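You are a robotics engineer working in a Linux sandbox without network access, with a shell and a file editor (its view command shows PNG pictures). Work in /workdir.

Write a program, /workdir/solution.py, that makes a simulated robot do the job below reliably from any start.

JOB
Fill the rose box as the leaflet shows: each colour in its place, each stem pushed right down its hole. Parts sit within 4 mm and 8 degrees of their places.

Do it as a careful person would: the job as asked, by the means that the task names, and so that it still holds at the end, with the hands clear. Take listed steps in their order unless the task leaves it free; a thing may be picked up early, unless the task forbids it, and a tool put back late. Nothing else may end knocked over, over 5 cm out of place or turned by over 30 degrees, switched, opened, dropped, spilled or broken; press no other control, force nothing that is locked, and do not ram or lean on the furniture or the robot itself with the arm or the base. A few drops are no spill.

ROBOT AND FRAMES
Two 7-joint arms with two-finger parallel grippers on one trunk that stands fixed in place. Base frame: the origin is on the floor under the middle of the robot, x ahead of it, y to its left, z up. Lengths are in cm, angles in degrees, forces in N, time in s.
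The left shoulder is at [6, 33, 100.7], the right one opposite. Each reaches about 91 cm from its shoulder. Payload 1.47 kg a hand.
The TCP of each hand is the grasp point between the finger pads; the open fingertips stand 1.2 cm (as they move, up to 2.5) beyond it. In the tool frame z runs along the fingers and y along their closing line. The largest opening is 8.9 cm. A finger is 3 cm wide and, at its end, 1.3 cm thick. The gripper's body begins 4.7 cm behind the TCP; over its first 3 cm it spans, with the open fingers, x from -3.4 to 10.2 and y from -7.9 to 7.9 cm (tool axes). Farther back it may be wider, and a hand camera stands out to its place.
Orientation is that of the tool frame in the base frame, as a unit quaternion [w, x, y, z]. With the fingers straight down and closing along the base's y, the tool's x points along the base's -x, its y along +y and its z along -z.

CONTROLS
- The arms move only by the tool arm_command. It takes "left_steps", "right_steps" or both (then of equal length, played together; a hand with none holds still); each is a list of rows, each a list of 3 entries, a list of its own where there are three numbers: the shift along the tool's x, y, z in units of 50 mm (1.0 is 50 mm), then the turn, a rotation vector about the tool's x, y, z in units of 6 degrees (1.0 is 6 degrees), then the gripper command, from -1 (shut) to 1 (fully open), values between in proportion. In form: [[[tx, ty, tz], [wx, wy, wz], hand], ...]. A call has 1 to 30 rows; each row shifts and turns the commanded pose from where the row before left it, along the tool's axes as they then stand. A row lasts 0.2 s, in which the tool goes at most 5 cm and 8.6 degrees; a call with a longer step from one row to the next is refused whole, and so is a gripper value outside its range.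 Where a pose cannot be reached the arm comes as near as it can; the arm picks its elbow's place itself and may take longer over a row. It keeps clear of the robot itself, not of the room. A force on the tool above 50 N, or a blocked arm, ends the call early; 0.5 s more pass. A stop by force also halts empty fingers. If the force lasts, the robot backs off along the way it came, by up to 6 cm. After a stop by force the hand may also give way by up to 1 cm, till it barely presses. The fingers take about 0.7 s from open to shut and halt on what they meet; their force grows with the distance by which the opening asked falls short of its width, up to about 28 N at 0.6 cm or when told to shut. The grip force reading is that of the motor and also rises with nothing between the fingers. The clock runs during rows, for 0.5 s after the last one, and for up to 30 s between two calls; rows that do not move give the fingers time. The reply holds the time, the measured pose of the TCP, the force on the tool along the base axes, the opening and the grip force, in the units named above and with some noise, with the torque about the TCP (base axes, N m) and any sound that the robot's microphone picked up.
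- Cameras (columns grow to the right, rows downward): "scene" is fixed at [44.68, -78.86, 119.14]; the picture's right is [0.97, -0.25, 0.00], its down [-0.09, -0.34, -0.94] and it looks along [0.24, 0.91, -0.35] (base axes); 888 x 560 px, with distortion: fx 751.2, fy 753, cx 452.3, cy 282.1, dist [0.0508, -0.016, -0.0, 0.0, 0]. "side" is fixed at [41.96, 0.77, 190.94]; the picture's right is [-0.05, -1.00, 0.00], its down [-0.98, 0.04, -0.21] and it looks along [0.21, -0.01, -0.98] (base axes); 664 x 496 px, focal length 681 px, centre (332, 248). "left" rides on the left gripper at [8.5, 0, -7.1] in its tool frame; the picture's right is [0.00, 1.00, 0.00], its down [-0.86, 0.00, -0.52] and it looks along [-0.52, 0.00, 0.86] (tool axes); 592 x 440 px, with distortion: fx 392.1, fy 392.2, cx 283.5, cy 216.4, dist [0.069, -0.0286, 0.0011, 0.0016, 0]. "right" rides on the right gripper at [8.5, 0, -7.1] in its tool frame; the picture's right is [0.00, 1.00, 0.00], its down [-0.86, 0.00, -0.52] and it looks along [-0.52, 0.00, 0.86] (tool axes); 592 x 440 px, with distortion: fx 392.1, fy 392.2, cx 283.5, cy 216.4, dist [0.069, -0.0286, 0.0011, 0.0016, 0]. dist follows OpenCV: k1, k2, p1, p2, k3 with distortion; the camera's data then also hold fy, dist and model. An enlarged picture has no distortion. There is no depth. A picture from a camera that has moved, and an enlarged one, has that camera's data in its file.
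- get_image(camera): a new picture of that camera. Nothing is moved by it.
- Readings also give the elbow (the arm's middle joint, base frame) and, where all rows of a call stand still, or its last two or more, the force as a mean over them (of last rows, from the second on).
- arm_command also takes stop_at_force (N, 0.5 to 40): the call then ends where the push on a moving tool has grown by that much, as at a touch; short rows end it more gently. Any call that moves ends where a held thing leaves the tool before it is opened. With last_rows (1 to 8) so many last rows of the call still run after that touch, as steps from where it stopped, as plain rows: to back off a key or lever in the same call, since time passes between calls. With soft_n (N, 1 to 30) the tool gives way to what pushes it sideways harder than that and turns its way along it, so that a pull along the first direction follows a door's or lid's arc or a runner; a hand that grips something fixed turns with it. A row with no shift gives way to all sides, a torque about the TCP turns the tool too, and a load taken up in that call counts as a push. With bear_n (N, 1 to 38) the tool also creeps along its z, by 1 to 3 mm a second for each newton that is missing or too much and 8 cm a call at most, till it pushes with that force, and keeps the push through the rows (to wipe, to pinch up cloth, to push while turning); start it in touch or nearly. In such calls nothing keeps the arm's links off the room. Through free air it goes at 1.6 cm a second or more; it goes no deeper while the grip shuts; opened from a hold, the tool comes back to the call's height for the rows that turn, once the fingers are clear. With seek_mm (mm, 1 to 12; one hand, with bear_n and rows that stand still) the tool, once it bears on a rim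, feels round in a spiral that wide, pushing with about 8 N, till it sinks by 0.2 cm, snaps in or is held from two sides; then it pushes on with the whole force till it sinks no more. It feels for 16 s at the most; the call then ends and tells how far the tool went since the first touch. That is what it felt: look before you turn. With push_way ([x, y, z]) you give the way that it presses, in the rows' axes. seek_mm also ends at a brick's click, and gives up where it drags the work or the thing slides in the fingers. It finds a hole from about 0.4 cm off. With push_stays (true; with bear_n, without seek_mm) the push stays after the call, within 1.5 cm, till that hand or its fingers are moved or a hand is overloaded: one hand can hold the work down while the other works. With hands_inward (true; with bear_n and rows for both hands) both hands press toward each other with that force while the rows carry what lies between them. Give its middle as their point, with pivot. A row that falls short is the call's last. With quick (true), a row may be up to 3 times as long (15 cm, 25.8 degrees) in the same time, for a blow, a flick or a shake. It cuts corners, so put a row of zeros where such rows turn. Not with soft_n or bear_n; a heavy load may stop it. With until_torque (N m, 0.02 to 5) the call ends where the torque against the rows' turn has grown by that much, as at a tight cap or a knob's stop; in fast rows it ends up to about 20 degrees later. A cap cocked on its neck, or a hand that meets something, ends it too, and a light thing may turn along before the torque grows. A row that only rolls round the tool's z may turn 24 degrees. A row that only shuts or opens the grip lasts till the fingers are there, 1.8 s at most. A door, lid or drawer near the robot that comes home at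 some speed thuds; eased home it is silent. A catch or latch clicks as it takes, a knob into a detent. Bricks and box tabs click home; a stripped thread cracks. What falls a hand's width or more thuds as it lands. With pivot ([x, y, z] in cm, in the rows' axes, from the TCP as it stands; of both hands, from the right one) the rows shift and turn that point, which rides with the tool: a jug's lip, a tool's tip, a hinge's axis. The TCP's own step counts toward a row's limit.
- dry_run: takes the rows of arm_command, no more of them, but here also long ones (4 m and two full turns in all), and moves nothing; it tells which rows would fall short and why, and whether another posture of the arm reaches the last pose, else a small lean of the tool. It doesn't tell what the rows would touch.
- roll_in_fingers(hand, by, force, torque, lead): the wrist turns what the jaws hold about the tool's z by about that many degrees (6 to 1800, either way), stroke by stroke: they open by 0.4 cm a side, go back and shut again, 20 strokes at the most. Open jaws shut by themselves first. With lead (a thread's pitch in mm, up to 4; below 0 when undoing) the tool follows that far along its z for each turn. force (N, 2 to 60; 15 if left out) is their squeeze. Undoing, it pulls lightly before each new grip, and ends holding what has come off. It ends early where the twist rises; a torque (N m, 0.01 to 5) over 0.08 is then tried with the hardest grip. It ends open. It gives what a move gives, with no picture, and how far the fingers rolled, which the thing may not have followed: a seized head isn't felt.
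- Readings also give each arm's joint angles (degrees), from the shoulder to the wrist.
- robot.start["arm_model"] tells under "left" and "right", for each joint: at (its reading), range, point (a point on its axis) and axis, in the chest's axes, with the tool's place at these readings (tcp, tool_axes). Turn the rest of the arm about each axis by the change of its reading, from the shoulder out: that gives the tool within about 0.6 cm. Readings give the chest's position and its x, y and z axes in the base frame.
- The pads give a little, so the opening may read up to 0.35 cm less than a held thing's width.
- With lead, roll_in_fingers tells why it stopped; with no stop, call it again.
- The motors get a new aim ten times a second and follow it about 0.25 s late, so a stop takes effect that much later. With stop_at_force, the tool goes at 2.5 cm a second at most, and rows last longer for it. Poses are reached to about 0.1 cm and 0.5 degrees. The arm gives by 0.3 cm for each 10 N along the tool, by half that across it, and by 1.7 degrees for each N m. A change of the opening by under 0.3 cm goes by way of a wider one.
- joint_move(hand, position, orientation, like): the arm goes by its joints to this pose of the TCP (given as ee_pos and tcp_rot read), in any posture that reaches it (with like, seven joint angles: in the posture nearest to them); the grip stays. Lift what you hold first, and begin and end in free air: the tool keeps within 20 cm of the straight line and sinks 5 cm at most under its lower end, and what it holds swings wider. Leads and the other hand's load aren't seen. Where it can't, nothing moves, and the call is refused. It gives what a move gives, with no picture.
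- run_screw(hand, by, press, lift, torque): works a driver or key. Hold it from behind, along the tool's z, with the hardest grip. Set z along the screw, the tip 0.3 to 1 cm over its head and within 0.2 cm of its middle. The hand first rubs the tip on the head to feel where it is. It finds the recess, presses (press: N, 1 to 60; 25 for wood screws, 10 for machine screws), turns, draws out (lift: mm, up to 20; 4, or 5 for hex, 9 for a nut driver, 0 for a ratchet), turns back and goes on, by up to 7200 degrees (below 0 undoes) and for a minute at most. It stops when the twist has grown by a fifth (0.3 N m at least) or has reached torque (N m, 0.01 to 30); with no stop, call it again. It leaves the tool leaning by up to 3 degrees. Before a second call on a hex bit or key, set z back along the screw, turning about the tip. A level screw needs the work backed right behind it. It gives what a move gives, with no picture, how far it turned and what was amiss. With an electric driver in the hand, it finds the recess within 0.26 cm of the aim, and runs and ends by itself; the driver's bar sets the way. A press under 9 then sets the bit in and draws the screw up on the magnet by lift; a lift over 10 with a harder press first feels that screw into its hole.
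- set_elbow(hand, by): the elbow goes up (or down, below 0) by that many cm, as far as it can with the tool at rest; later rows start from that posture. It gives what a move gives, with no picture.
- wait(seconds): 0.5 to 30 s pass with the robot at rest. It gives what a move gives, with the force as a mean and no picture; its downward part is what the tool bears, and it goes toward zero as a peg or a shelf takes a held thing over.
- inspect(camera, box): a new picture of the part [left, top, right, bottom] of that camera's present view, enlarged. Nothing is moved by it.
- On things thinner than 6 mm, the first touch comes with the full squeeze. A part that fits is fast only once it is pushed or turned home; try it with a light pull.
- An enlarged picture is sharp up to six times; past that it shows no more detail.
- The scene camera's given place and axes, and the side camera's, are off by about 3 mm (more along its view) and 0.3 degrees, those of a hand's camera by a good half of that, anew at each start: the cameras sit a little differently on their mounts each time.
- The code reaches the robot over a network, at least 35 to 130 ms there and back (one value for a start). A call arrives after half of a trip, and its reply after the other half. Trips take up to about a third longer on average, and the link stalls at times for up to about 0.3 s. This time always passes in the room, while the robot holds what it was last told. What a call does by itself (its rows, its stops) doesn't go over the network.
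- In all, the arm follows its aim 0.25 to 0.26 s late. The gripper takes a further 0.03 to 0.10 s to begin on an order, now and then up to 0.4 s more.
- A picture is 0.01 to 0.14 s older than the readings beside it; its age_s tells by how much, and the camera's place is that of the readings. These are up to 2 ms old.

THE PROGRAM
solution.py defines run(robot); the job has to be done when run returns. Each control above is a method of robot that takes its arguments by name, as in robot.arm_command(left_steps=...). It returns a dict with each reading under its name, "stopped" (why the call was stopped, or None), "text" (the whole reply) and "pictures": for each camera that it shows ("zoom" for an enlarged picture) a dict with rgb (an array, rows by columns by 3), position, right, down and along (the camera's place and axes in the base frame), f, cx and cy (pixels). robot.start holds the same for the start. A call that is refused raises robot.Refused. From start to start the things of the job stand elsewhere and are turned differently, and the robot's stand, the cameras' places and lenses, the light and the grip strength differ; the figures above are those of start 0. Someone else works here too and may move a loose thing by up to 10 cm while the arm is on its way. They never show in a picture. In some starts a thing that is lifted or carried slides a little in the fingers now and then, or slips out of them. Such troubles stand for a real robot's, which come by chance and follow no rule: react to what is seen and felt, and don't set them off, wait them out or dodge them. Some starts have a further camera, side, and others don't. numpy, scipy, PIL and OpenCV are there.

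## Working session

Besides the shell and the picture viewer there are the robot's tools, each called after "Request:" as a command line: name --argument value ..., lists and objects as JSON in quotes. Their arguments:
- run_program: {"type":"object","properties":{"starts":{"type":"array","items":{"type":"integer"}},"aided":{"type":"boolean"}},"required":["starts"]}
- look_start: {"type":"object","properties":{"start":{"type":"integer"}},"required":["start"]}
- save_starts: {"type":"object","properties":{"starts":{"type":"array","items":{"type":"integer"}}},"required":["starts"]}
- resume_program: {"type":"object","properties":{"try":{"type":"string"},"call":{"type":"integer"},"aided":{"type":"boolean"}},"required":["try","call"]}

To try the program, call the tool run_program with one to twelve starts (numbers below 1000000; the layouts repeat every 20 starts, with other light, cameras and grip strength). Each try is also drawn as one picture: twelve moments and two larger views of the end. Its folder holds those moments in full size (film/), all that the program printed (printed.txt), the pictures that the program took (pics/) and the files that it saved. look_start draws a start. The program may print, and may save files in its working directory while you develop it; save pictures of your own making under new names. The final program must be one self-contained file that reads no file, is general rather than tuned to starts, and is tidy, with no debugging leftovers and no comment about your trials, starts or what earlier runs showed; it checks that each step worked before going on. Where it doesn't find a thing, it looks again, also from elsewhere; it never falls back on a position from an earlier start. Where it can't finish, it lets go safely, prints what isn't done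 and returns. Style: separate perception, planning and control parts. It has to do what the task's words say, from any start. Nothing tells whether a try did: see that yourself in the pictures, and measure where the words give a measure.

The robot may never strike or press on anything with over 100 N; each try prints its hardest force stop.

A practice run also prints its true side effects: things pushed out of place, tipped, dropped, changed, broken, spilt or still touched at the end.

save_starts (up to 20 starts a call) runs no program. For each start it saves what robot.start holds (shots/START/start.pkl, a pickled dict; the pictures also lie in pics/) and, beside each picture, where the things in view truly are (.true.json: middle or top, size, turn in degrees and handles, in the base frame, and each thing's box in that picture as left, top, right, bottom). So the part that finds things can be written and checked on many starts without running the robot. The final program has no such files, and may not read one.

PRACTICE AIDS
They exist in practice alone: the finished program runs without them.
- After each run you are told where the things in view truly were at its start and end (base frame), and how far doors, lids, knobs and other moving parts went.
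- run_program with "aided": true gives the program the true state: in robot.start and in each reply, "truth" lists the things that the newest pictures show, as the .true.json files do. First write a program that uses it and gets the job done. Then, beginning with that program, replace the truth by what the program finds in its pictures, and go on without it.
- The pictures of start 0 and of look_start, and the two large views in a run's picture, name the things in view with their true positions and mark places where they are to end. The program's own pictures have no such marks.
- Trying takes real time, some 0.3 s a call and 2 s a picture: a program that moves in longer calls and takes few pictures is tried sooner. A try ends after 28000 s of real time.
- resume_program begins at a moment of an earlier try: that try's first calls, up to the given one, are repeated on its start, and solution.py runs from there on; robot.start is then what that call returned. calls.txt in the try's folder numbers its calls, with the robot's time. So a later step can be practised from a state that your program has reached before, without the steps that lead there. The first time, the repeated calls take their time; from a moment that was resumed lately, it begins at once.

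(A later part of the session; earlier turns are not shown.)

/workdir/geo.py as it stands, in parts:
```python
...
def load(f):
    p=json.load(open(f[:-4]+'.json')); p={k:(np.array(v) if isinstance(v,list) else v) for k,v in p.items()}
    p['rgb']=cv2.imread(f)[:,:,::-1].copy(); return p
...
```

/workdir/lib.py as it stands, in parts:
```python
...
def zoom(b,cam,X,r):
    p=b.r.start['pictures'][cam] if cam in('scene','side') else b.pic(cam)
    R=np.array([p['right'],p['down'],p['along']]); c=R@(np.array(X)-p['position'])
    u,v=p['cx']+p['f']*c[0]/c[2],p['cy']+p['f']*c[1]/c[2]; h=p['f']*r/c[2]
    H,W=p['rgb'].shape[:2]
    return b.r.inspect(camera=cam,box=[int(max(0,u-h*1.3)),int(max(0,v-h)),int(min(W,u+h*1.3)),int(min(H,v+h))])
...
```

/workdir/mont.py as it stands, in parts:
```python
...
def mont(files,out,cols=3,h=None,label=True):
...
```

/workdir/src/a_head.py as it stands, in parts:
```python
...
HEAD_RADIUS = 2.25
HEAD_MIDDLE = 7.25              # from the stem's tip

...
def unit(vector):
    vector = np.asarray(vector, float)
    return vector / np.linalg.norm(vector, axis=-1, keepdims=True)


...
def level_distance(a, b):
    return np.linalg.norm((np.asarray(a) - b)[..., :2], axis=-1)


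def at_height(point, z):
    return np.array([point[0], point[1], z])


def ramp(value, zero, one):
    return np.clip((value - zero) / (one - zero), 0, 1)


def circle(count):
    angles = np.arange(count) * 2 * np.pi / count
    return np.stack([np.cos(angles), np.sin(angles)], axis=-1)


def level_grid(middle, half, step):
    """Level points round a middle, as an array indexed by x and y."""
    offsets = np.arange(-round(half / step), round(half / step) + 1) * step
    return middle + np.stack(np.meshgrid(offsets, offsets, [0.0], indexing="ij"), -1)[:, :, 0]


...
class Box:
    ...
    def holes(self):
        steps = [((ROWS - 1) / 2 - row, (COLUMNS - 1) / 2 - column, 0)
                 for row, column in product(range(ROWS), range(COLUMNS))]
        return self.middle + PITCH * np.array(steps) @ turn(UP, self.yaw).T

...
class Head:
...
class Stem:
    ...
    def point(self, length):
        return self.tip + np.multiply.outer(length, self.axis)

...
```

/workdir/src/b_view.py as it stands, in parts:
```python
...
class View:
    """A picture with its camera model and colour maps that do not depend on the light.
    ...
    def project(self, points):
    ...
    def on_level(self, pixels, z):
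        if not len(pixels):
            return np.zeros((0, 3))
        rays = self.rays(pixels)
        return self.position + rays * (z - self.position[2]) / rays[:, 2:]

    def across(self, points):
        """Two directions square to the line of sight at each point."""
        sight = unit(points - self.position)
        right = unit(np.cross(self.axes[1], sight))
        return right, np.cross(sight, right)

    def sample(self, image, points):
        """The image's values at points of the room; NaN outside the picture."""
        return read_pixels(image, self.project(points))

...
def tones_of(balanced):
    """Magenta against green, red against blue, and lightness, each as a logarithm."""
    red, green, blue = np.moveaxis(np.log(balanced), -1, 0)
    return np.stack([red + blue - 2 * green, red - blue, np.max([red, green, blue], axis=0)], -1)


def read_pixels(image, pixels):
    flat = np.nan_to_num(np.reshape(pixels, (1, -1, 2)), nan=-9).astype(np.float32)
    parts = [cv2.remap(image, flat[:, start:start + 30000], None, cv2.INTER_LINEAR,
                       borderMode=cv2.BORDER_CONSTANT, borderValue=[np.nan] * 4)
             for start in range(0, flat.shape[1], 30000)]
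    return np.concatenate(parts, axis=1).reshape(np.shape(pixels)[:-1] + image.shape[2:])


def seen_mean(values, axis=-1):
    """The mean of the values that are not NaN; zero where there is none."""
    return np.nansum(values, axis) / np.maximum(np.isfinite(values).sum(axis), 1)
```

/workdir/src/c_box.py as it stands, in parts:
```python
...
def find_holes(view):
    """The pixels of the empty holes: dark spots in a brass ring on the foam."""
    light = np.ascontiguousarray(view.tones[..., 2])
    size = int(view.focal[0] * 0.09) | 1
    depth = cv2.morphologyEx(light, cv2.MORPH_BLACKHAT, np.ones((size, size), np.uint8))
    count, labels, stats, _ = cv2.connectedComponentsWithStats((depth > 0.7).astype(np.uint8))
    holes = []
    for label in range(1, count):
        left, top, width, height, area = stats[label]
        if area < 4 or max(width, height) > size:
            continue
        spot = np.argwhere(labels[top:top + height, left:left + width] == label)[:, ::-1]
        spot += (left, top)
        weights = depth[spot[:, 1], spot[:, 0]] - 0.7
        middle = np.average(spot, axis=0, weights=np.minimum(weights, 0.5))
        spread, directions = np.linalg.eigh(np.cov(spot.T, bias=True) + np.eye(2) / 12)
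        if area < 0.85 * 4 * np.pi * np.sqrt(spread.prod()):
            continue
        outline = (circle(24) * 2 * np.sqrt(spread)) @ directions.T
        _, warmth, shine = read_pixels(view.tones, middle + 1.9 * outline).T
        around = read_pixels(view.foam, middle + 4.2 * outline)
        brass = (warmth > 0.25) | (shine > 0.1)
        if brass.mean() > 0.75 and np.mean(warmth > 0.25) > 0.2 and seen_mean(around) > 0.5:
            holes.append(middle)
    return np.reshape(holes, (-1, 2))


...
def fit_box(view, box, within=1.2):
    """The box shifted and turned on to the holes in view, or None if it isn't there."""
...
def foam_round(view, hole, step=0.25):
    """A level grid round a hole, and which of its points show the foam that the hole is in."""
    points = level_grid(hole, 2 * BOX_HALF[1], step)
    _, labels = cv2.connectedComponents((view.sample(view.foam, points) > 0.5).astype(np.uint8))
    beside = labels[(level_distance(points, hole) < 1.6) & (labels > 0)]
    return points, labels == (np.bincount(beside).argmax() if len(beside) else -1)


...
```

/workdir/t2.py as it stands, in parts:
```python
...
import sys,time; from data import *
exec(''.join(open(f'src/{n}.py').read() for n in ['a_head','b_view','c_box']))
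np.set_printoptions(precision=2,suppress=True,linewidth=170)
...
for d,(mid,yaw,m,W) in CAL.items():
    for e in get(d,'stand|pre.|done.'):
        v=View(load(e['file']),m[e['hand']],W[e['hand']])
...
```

```bash
cd /workdir && cat > src/d_heads.py <<'EOF'


# --------------------------------------------------------------------------------------------
# Perception: the roses' heads
# --------------------------------------------------------------------------------------------

DISC = np.concatenate([radius * circle(round(7 * radius + 2)) for radius in (0.4, 0.9, 1.4, 1.8)])


def round_points(view, middles, offsets):
    """Points at offsets from each middle, as the camera sees a ball there."""
    right, down = view.across(middles)
    return (middles[..., None, :] + offsets[:, :1] * right[..., None, :]
            + offsets[:, 1:] * down[..., None, :])


def petal_map(view):
    """How much each pixel looks like a petal of any colour, from 0 to 1."""
    magenta, warmth, light = np.moveaxis(view.tones, -1, 0)
    coloured = ramp(magenta, 0.15, 0.4) * ramp(warmth, 0.0, 0.2)
    pale = (ramp(light, -0.6, -0.9) * ramp(light, -3.0, -2.5) * ramp(magenta, -0.75, -0.5)
            * ramp(warmth, -0.12, 0.0) * ramp(warmth, 0.6, 0.45))
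    return np.maximum(coloured, pale).astype(np.float32)


def head_scores(view, petals, middles):
    """How well a head fits at each middle: petals within its outline, something else beyond."""
    filled = np.nan_to_num(view.sample(petals, round_points(view, middles, DISC))).mean(axis=-1)
    scores = np.zeros(filled.shape)
    likely = filled > 0.6
    if likely.any():
        inner, outer = (view.sample(view.tones,
                                    round_points(view, middles[likely], radius * circle(36)))
                        for radius in (HEAD_RADIUS - 0.45, HEAD_RADIUS + 0.25))
        change = np.linalg.norm((inner - outer) * [1.5, 2, 1], axis=-1)
        scores[likely] = filled[likely] * np.nan_to_num(ramp(change, 0.25, 0.9), nan=0.5).mean(-1)
    return scores


def centre_head(view, petals, middle):
    """The middle moved, on its level, to the centre of the head's outline."""
    radii = np.arange(HEAD_RADIUS - 0.7, HEAD_RADIUS + 0.6, 0.04)
    spokes = circle(60)
    for _ in range(2):
        points = round_points(view, middle, (spokes[:, None] * radii[:, None]).reshape(-1, 2))
        points = points.reshape(len(spokes), len(radii), 3)
        tones, petal = view.sample(view.tones, points), view.sample(petals, points)
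        steps = np.linalg.norm((tones[:, 4:] - tones[:, :-4]) * [1.5, 2, 1], axis=-1)
        steps = np.nan_to_num(steps * (0.3 + np.maximum(petal[:, :-4] - petal[:, 4:], 0)))
        edges = radii[2:-2][steps.argmax(axis=1)]
        clear = np.minimum(steps.max(axis=1) / 0.5, 1)

        def misfit(values):
            return clear * (edges - spokes @ values[:2] - values[2])

        fit = least_squares(lambda values: np.r_[misfit(values), values[2] - HEAD_RADIUS + 0.1],
                            [0, 0, HEAD_RADIUS], loss="cauchy", f_scale=0.15)
        centre = round_points(view, middle, fit.x[None, :2])
        middle = view.on_level(view.project(centre), middle[2])[0]
    return middle


def colour_at(view, middle):
    colours = view.sample(view.balanced, round_points(view, middle, 0.9 * DISC))
    magenta, warmth, _ = tones_of(seen_mean(colours, axis=0) + 1e-6)
    return "white" if magenta < 0.18 else "red" if warmth > 0.93 else "pink"


def find_heads(view, around, reach):
    """The heads on the level of a point and within reach of it, the clearest first."""
    petals = petal_map(view)
    middles = level_grid(around, reach, 0.3).reshape(-1, 3)
    scores = head_scores(view, petals, middles)
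    heads = []
    while scores.max() > 0.55:
        middle = centre_head(view, petals, middles[scores.argmax()])
        heads.append(Head(middle, colour_at(view, middle), scores.max()))
        scores[level_distance(middles, middles[scores.argmax()]) < 1.8 * HEAD_RADIUS] = 0
    return heads
EOF
cat > t3.py <<'EOF'
import sys,time; from data import *; from mont import mont
exec(''.join(open(f'src/{n}.py').read() for n in ['a_head','b_view','c_box','d_heads']))
np.set_printoptions(precision=2,suppress=True,linewidth=170)
CAL=pickle.load(open('cal.pkl','rb'))
E={};FA=[];MISS=[];ims=[];T=[]
for d,(mid,yaw,m,W) in CAL.items():
    for e in get(d,'stand|pre.'):
        v=View(load(e['file']),m[e['hand']],W[e['hand']]); s=SIDES[e['hand']]
        z=mid[2]+1.45
        t0=time.time()
        if e['tag']=='stand': around=np.array([mid[0],mid[1]+23.7*s,z]); hs=find_heads(v,around,14)
        else: around=at_height(e['tcp'][e['hand']][0],z); hs=find_heads(v,around,2.5)
        T.append(time.time()-t0)
        tr=[t for t in e['truth'] if t['name'].endswith('rose')]
        want=[t for t in tr if level_distance(t['centre'],around)<(8 if e['tag']=='stand' else 2)]
        bad=False
        for h in hs:
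            t=min(tr,key=lambda t:level_distance(t['centre'],h.middle))
            if level_distance(t['centre'],h.middle)>1: FA.append((d,e['tag'],h)); bad=True; continue
            if t in want: want.remove(t)
            if not t['name'].startswith(h.colour): print('COLOUR',d,e['tag'],h)
            E.setdefault((e['tag'][:3],e['hand'],h.colour),[]).append(np.r_[(h.middle-t['centre'])[:2],h.score])
        if want: MISS.append((d,e['tag'],want)); bad=True
        if bad:
            im=v.rgb[:,:,::-1].copy()
            for h in hs:
                cv2.polylines(im,[v.project(round_points(v,h.middle,2.2*circle(30))).astype(np.int32)],True,(0,255,255)); cv2.putText(im,'%.2f'%h.score,tuple(v.project(h.middle).astype(int).tolist()),0,.6,(0,255,255))
            ims.append(im)
for k,v in sorted(E.items()): v=np.array(v); print(k,len(v),v.mean(0),v.std(0),v.min(0),v.max(0))
print(len(FA),[round(f[2].score,2) for f in FA]); print(len(MISS),[(m[0],m[1],[t['name'] for t in m[2]]) for m in MISS]); print(max(T))
if ims: mont(ims[:12],'pics/m.png',4,330)
EOF
python3 t3.py
```

```text
('pre', 'left', 'pink') 40 [ 0.17 -0.22  1.  ] [0.08 0.11 0.  ] [ 0.01 -0.44  1.  ] [0.34 0.05 1.  ]
('pre', 'left', 'red') 21 [ 0.15 -0.17  1.  ] [0.07 0.11 0.  ] [ 0.01 -0.35  1.  ] [0.33 0.02 1.  ]
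('pre', 'left', 'white') 19 [ 0.2  -0.25  0.9 ] [0.08 0.1  0.02] [ 0.08 -0.39  0.86] [ 0.36 -0.02  0.95]
('pre', 'right', 'pink') 39 [ 0.09 -0.02  0.99] [0.07 0.1  0.01] [-0.05 -0.17  0.98] [0.26 0.24 1.  ]
('pre', 'right', 'red') 19 [0.08 0.01 1.  ] [0.07 0.09 0.  ] [-0.06 -0.13  0.99] [0.25 0.18 1.  ]
('pre', 'right', 'white') 20 [0.09 0.04 0.83] [0.07 0.09 0.05] [-0.04 -0.1   0.72] [0.24 0.22 0.92]
('sta', 'left', 'pink') 42 [ 0.16 -0.24  1.  ] [0.1  0.17 0.  ] [-0.01 -0.54  0.98] [0.42 0.13 1.  ]
('sta', 'left', 'red') 21 [ 0.19 -0.12  1.  ] [0.08 0.12 0.  ] [ 0.07 -0.31  1.  ] [0.39 0.1  1.  ]
('sta', 'left', 'white') 21 [ 0.14 -0.2   0.81] [0.09 0.11 0.03] [-0.03 -0.37  0.74] [0.31 0.06 0.87]
('sta', 'right', 'pink') 42 [ 0.16 -0.07  1.  ] [0.09 0.12 0.  ] [-0.02 -0.25  0.98] [0.36 0.25 1.  ]
('sta', 'right', 'red') 21 [ 0.12 -0.17  1.  ] [0.11 0.09 0.  ] [-0.1  -0.32  0.99] [ 0.35 -0.03  1.  ]
('sta', 'right', 'white') 21 [0.15 0.14 0.76] [0.09 0.1  0.04] [ 0.01 -0.05  0.7 ] [0.34 0.35 0.85]
2 [np.float64(0.59), np.float64(0.58)]
0 []
0.3549191951751709
```

```bash
cd /workdir && sed -i 's/^HEAD_MIDDLE = 7.25 /HEAD_MIDDLE = 7.5  /' src/a_head.py && sed -i 's/while scores.max() > 0.55/while scores.max() > 0.63/' src/d_heads.py && cat > t4.py <<'EOF'
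import sys,time; from data import *; from mont import mont
exec(''.join(open(f'src/{n}.py').read() for n in ['a_head','b_view','c_box','d_heads']))
np.set_printoptions(precision=2,suppress=True,linewidth=170)
CAL=pickle.load(open('cal.pkl','rb'))
ims=[];ims2=[];tags={}
for d,(mid,yaw,m,W) in CAL.items():
    box=Box(mid,yaw)
    for e in get(d,'cal|near.|over.|zoom.'):
        v=View(load(e['file']),m[e['hand']],W[e['hand']])
        px=find_holes(v); g=level_distance(v.on_level(px,box.foam_z)[:,None],box.holes).min(1)
        for p in px[g>1]:
            tags[e['tag'][:3]]=tags.get(e['tag'][:3],0)+1
            c=cv2.getRectSubPix(v.rgb[:,:,::-1].copy(),(60,60),tuple(p.astype(float))); c=cv2.resize(c,None,fx=2.5,fy=2.5); cv2.circle(c,(75,75),3,(0,0,255)); ims.append(c)
        if e['tag'][:4] in('near','over') and fit_box(v,box) is None: ims2.append(e['file'])
print(tags,len(ims2))
if ims: mont(ims[:48],'pics/m.png',12)
if ims2: mont(ims2[:8],'pics/m2.png',4,300)
EOF
python3 t4.py
```

```text
{'ove': 26, 'nea': 19, 'zoo': 9, 'cal': 5} 27
```

View /workdir/pics/m.png

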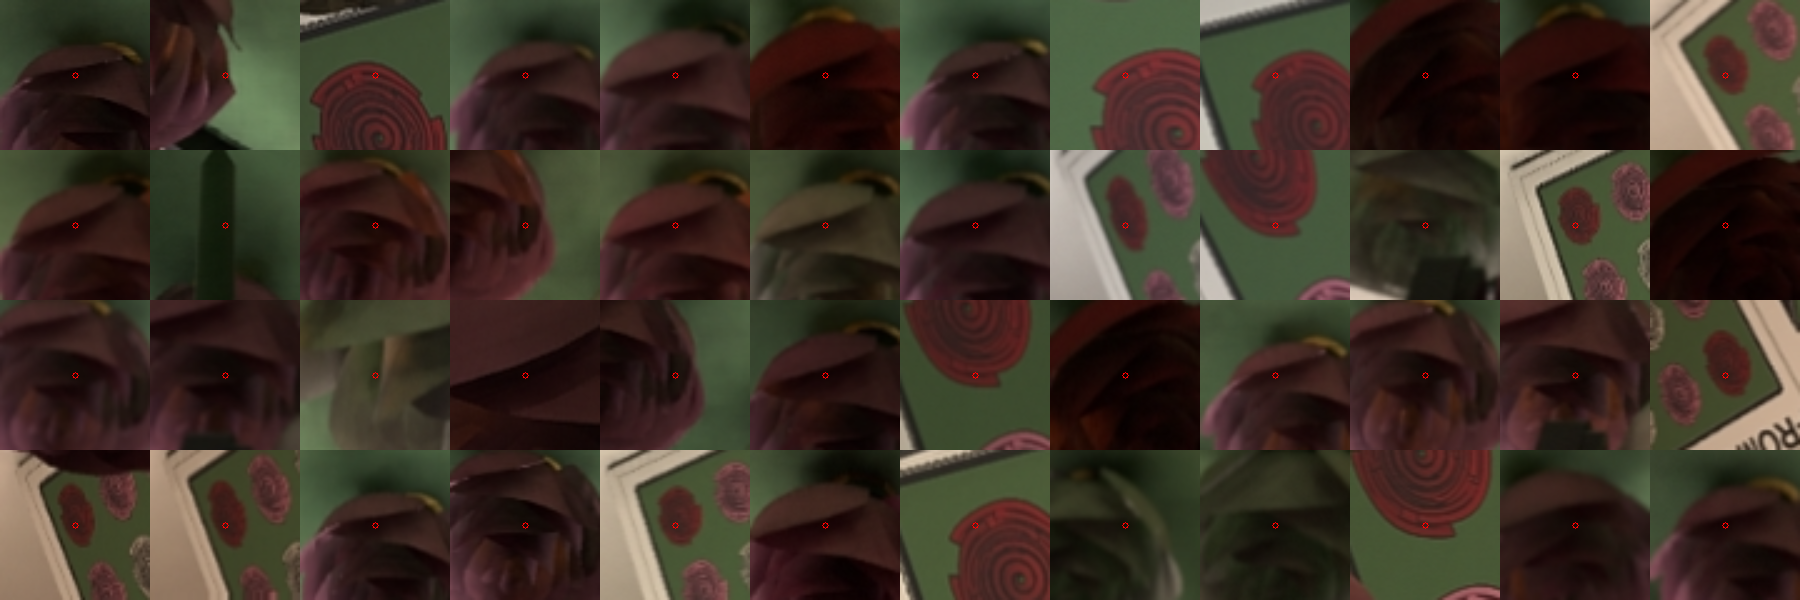

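View /workdir/pics/m2.png

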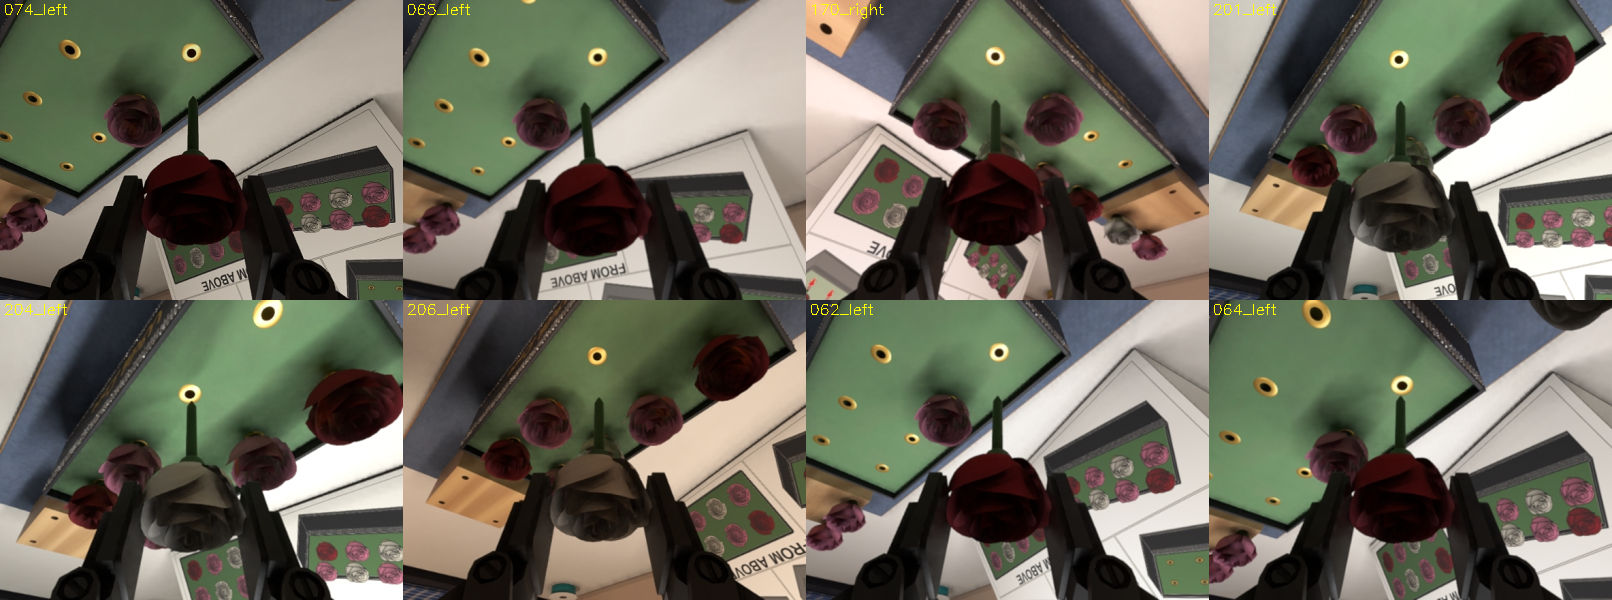

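```bash
cd /workdir && python3 - <<'EOF'
s=open('src/c_box.py').read()
s=s.replace("""        _, warmth, shine = read_pixels(view.tones, middle + 1.9 * outline).T
        around = read_pixels(view.foam, middle + 4.2 * outline)
        brass = (warmth > 0.25) | (shine > 0.1)
        if brass.mean() > 0.75 and np.mean(warmth > 0.25) > 0.2 and seen_mean(around) > 0.5:
""","""        magenta, warmth, shine = read_pixels(view.tones, middle + 1.9 * outline).T
        around = read_pixels(view.foam, middle + 4.2 * outline)
        yellow = (warmth > 0.25) & (magenta < 0.1) & (shine > -1.2)
        if np.mean(yellow | (shine > 0.1)) > 0.7 and yellow.mean() > 0.2 and seen_mean(around) > 0.5:
""")
s=s.replace("""    _, labels = cv2.connectedComponents((view.sample(view.foam, points) > 0.5).astype(np.uint8))
""","""    green = (view.sample(view.foam, points) > 0.5).astype(np.uint8)
    _, labels = cv2.connectedComponents(cv2.morphologyEx(green, cv2.MORPH_OPEN, np.ones((7, 7))))
""").replace("< 1.6) & (labels > 0)","< 2.5) & (labels > 0)")
open('src/c_box.py','w').write(s)
EOF
python3 t4.py; python3 t1.py | cut -c1-230
```

```text
{} 0
006_start0 [5, 8, 8, 7, 5, 8, 8, 7] 81.04 [-0.04 -0.04  2.57] -0.12 0.14 []
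007_start1 [5, 8, 8, 8, 4, 8, 8, 8] 81.05 [-0.01  0.09  2.74] -0.29 0.1 ['watch0']
007_start11 [3, 8, 6, 7, 4, 7, 7, 8] 81.21 [-0.02 -0.1   2.65] 0.38 0.09 ['watch0', 'watch2', 'watch3', 'watch7']
007_start12 [5, 8, 8, 8, 5, 8, 8, 7] 80.88 [-0.06 -0.16  2.67] 0.29 0.13 ['watch3']
007_start2 [6, 8, 8, 7, 5, 8, 8, 5] 81.25 [-0.12  0.06  2.66] 0.17 0.1 []
007_start3 [4, 8, 7, 5, 5, 8, 8, 5] 81.13 [0.02 0.1  2.64] 0.35 0.12 ['watch1', 'watch0', 'watch3', 'watch4']
007_start6 [6, 8, 8, 6, 6, 8, 8, 5] 81.03 [ 0.07 -0.16  2.76] -0.09 0.11 []
007_start8 [5, 8, 8, 7, 5, 8, 8, 7] 80.9 [ 0.03 -0.12  2.73] 0.11 0.07 []
007_start9 [5, 8, 8, 8, 7, 8, 8, 8] 81.14 [ 0.   -0.12  2.82] 0.34 0.1 ['watch4']
008_start1 [5, 8, 8, 8, 4, 8, 7, 8] 81.07 [-0.01  0.09  2.68] -0.29 0.17 ['near3', 'watch3', 'watch7']
008_start10 [6, 8, 8, 8, 5, 8, 8, 7] 80.82 [ 0.06 -0.11  2.66] -0.26 0.1 []
008_start13 [4, 8, 7, 5, 5, 8, 8, 6] 81.14 [ 0.02 -0.01  2.58] -0.0 0.16 ['watch1', 'watch0']
008_start14 [5, 8, 8, 7, 5, 8, 8, 6] 81.11 [-0.06 -0.16  2.76] 0.4 0.09 []
008_start15 [5, 8, 8, 8, 5, 8, 8, 6] 80.75 [-0.17  0.07  2.73] -0.01 0.28 ['watch7']
008_start16 [5, 8, 8, 6, 5, 8, 8, 5] 81.27 [-0.08 -0.07  2.63] -0.02 0.16 []
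008_start17 [4, 8, 8, 7, 5, 8, 8, 7] 80.98 [-0.07 -0.    2.67] -0.41 0.18 ['watch0']
008_start18 [2, 7, 7, 6, 6, 8, 8, 8] 80.77 [0.03 0.08 2.73] 0.28 0.17 ['watch1', 'watch0', 'watch4']
008_start19 [5, 8, 8, 6, 2, 7, 6, 4] 81.12 [-0.03 -0.05  2.58] -0.02 0.07 ['watch0', 'watch2', 'watch3', 'watch6', 'watch7']
008_start4 [5, 8, 8, 7, 4, 8, 7, 6] 81.2 [-0.05  0.    2.6 ] -0.25 0.16 ['watch7']
008_start5 [5, 8, 8, 7, 5, 8, 8, 7] 81.02 [ 0.05 -0.02  2.58] -0.3 0.11 ['watch3']
008_start7 [4, 8, 8, 8, 3, 8, 6, 6] 80.69 [-0.02 -0.15  2.68] -0.12 0.1 ['watch3']
29 632 0 [0.17 0.22] [95.1  30.19]
```

```bash
cd /workdir && cat > src/e_leaflet.py <<'EOF'


# --------------------------------------------------------------------------------------------
# Perception: the leaflet
# --------------------------------------------------------------------------------------------

def green_panels(view):
    """The corners of each green quadrangle: upper left, upper right, lower right, lower left."""
    green = (view.tones[..., 0] < -0.3).astype(np.uint8)
    for contour in cv2.findContours(green, cv2.RETR_EXTERNAL, cv2.CHAIN_APPROX_SIMPLE)[0]:
        hull = cv2.convexHull(contour)
        corners = cv2.approxPolyDP(hull, 0.03 * cv2.arcLength(hull, True), True)[:, 0]
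        if len(corners) == 4 and cv2.contourArea(hull) > 1500:
            rays = view.rays(corners)
            by_bearing = np.argsort(-np.arctan2(rays[:, 1], rays[:, 0]))
            left, right = (pair[np.argsort(-rays[pair, 2])] for pair in by_bearing.reshape(2, 2))
            yield corners[[left[0], right[0], right[1], left[1]]]


def read_panel(view, corners):
    """The colours of the roses if this panel shows the filled box from above, else None."""
    outline = FOAM_HALF * [[1, 1], [1, -1], [-1, -1], [-1, 1]]
    warp = cv2.getPerspectiveTransform(np.float32(outline), np.float32(corners))

    def colours_at(points):
        return read_pixels(view.balanced, cv2.perspectiveTransform(points[None], warp)[0])

    paper = np.nanpercentile(colours_at(np.concatenate(
        [np.linspace(a, b, 20) for a, b in zip(outline * 1.2, np.roll(outline * 1.2, 1, 0))])),
        70, axis=0)
    pattern = []
    for hole in Box(np.zeros(3), 0).holes[:, :2]:
        drawn = colours_at(hole + 0.9 * DISC) / paper
        between = colours_at(hole + 0.55 * PITCH * circle(8)[1::2]) / paper
        if not (np.mean(tones_of(drawn)[:, 0] > -0.25) > 0.85
                and np.mean(tones_of(between)[:, 0] < -0.25) > 0.7):
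            return None
        magenta, warmth, _ = tones_of(drawn.mean(axis=0))
        DEBUG.append((magenta,warmth,_))
        pattern.append("white" if magenta < 0.18 else "red" if warmth > 0.55 else "pink")
    return pattern


def read_leaflet(view):
    """The colour that belongs in each hole, or None if the plan isn't wholly in view."""
    patterns = (read_panel(view, corners) for corners in green_panels(view))
    return next((pattern for pattern in patterns if pattern), None)
EOF
cat > t5.py <<'EOF'
import sys,time; from data import *; from mont import mont
exec(''.join(open(f'src/{n}.py').read() for n in ['a_head','b_view','c_box','d_heads','e_leaflet']))
np.set_printoptions(precision=2,suppress=True,linewidth=170)
CAL=pickle.load(open('cal.pkl','rb'))
plan=['red','pink','white','pink','pink','white','pink','red']
ims=[];S={};C={}
for d,(mid,yaw,m,W) in CAL.items():
    for e in get(d,'leaflet|stand|cal|watch.|done.'):
        v=View(load(e['file']),m[e['hand']],W[e['hand']]); DEBUG=[]
        p=read_leaflet(v); k=(e['tag'][:4],e['hand'],'ok' if p==plan else 'none' if p is None else 'WRONG'); C[k]=C.get(k,0)+1
        if p:
            for c,x in zip(plan,DEBUG[-8:]): S.setdefault(c,[]).append(x)
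        if (p is None and e['tag']=='leaflet') or (p and p!=plan):
            im=v.rgb[:,:,::-1].copy()
            for c in green_panels(v): cv2.polylines(im,[c],True,(0,255,255))
            ims.append(im)
print(sorted(C.items()))
for k,v in S.items(): print(k); print(np.percentile(v,[0,2,50,98,100],axis=0))
if ims: mont(ims[:12],'pics/m.png',4,330)
EOF
python3 t5.py
```

```text
[(('cal', 'left', 'WRONG'), 18), (('cal', 'left', 'none'), 24), (('cal', 'right', 'WRONG'), 2), (('cal', 'right', 'none'), 40), (('done', 'left', 'WRONG'), 19), (('done', 'left', 'none'), 60), (('done', 'right', 'none'), 77), (('leaf', 'left', 'WRONG'), 21), (('leaf', 'right', 'WRONG'), 20), (('leaf', 'right', 'none'), 1), (('stan', 'left', 'WRONG'), 3), (('stan', 'left', 'none'), 18), (('stan', 'right', 'WRONG'), 3), (('stan', 'right', 'none'), 18), (('watc', 'left', 'WRONG'), 25), (('watc', 'left', 'none'), 53), (('watc', 'right', 'WRONG'), 1), (('watc', 'right', 'none'), 79)]
red
[[ 0.3   0.4  -1.79]
 [ 0.4   0.44 -1.17]
 [ 0.58  0.5  -1.05]
 [ 0.65  0.6  -0.95]
 [ 0.68  0.62 -0.9 ]]
pink
[[ 0.38  0.21 -1.12]
 [ 0.43  0.23 -0.87]
 [ 0.53  0.26 -0.78]
 [ 0.57  0.29 -0.68]
 [ 0.59  0.3  -0.64]]
white
[[-0.09  0.06 -0.83]
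 [-0.07  0.06 -0.81]
 [-0.03  0.09 -0.73]
 [-0.02  0.12 -0.63]
 [-0.01  0.12 -0.61]]
```

```bash
cd /workdir && sed -i 's/"white" if magenta < 0.18 else "red" if warmth > 0.55 else "pink"/"white" if magenta < 0.18 else "red" if warmth > 0.68 * magenta else "pink"/; s/DEBUG.append((magenta,warmth,_))/DEBUG.append((magenta,warmth,warmth\/magenta))/' src/e_leaflet.py && python3 t5.py
```

```text
[(('cal', 'left', 'none'), 24), (('cal', 'left', 'ok'), 18), (('cal', 'right', 'none'), 40), (('cal', 'right', 'ok'), 2), (('done', 'left', 'none'), 60), (('done', 'left', 'ok'), 19), (('done', 'right', 'none'), 77), (('leaf', 'left', 'ok'), 21), (('leaf', 'right', 'none'), 1), (('leaf', 'right', 'ok'), 20), (('stan', 'left', 'none'), 18), (('stan', 'left', 'ok'), 3), (('stan', 'right', 'none'), 18), (('stan', 'right', 'ok'), 3), (('watc', 'left', 'none'), 53), (('watc', 'left', 'ok'), 25), (('watc', 'right', 'none'), 79), (('watc', 'right', 'ok'), 1)]
red
[[0.3  0.4  0.76]
 [0.4  0.44 0.78]
 [0.58 0.5  0.86]
 [0.65 0.6  1.16]
 [0.68 0.62 1.53]]
pink
[[0.38 0.21 0.41]
 [0.43 0.23 0.44]
 [0.53 0.26 0.48]
 [0.57 0.29 0.6 ]
 [0.59 0.3  0.68]]
white
[[ -0.09   0.06 -15.25]
 [ -0.07   0.06  -4.96]
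 [ -0.03   0.09  -2.5 ]
 [ -0.02   0.12  -1.08]
 [ -0.01   0.12  -0.69]]
```

View /workdir/pics/m.png

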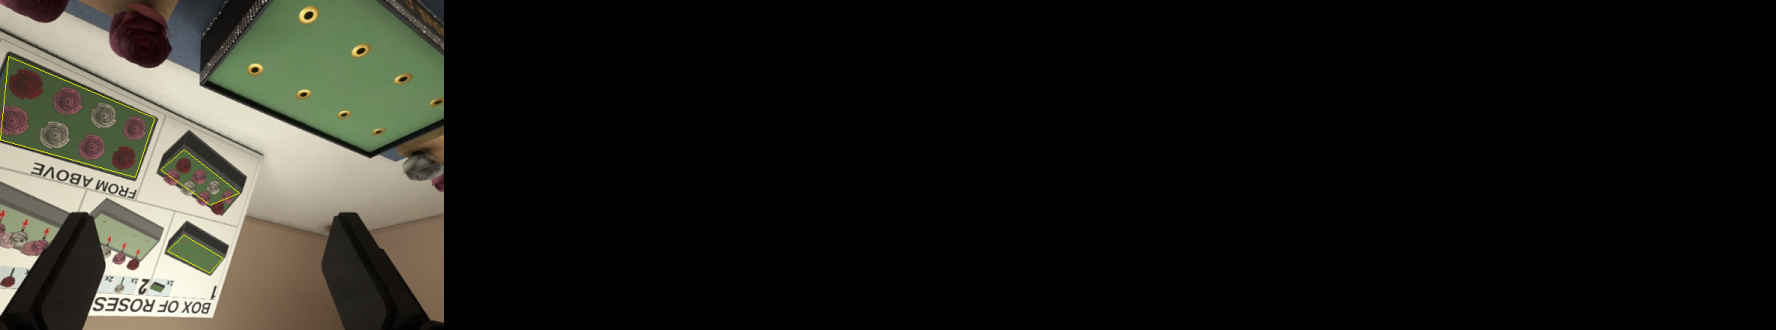

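```bash
cd /workdir && python3 - <<'EOF'
s=open('src/e_leaflet.py').read()
s=s.replace("""        DEBUG.append((magenta,warmth,warmth/magenta))
        pattern.append("white" if magenta < 0.18 else "red" if warmth > 0.68 * magenta else "pink")
""","""        reddish = warmth - magenta / 3 > 0.21
        pattern.append("red" if reddish else "pink" if magenta > 0.18 else "white")
""")
open('src/e_leaflet.py','w').write(s)
EOF
python3 t5.py | head -1 | grep -c WRONG
cat > t6.py <<'EOF'
import sys,time; from data import *; from mont import mont
exec(''.join(open(f'src/{n}.py').read() for n in ['a_head','b_view','c_box','d_heads']))
np.set_printoptions(precision=2,suppress=True,linewidth=170)
CAL=pickle.load(open('cal.pkl','rb'))
ims=[]
for d in list(CAL)[1:21:3]:
    mid,yaw,m,W=CAL[d]
    for k in range(8):
        es=get(d,f'near{k}|zoom{k}')
        if len(es)<2: continue
        h=es[0]['hand']; st=Stem(es[0]['tcp'][h][0]-9.2*UP,UP)
        for e in es:
            v=View(load(e['file']),m[e['hand']],W[e['hand']])
            side=unit(np.cross(st.axis,st.point(2.5)-v.position))
            P=st.point(np.arange(7,-1.5,-.05))[:,None]+np.arange(-1.4,1.4,.05)[:,None]*side
            a=np.nan_to_num(v.sample(v.balanced,P))**.6*255; t=v.sample(v.tones,P)
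            b=np.repeat(np.nan_to_num(ramp(t[...,:1],0,-1.5))*255,3,2)
            ims.append(np.clip(np.concatenate([a[:,:,::-1],b],1),0,255).astype(np.uint8))
mont(ims,'pics/m.png',16)
EOF
python3 t6.py
```

```text
0
```

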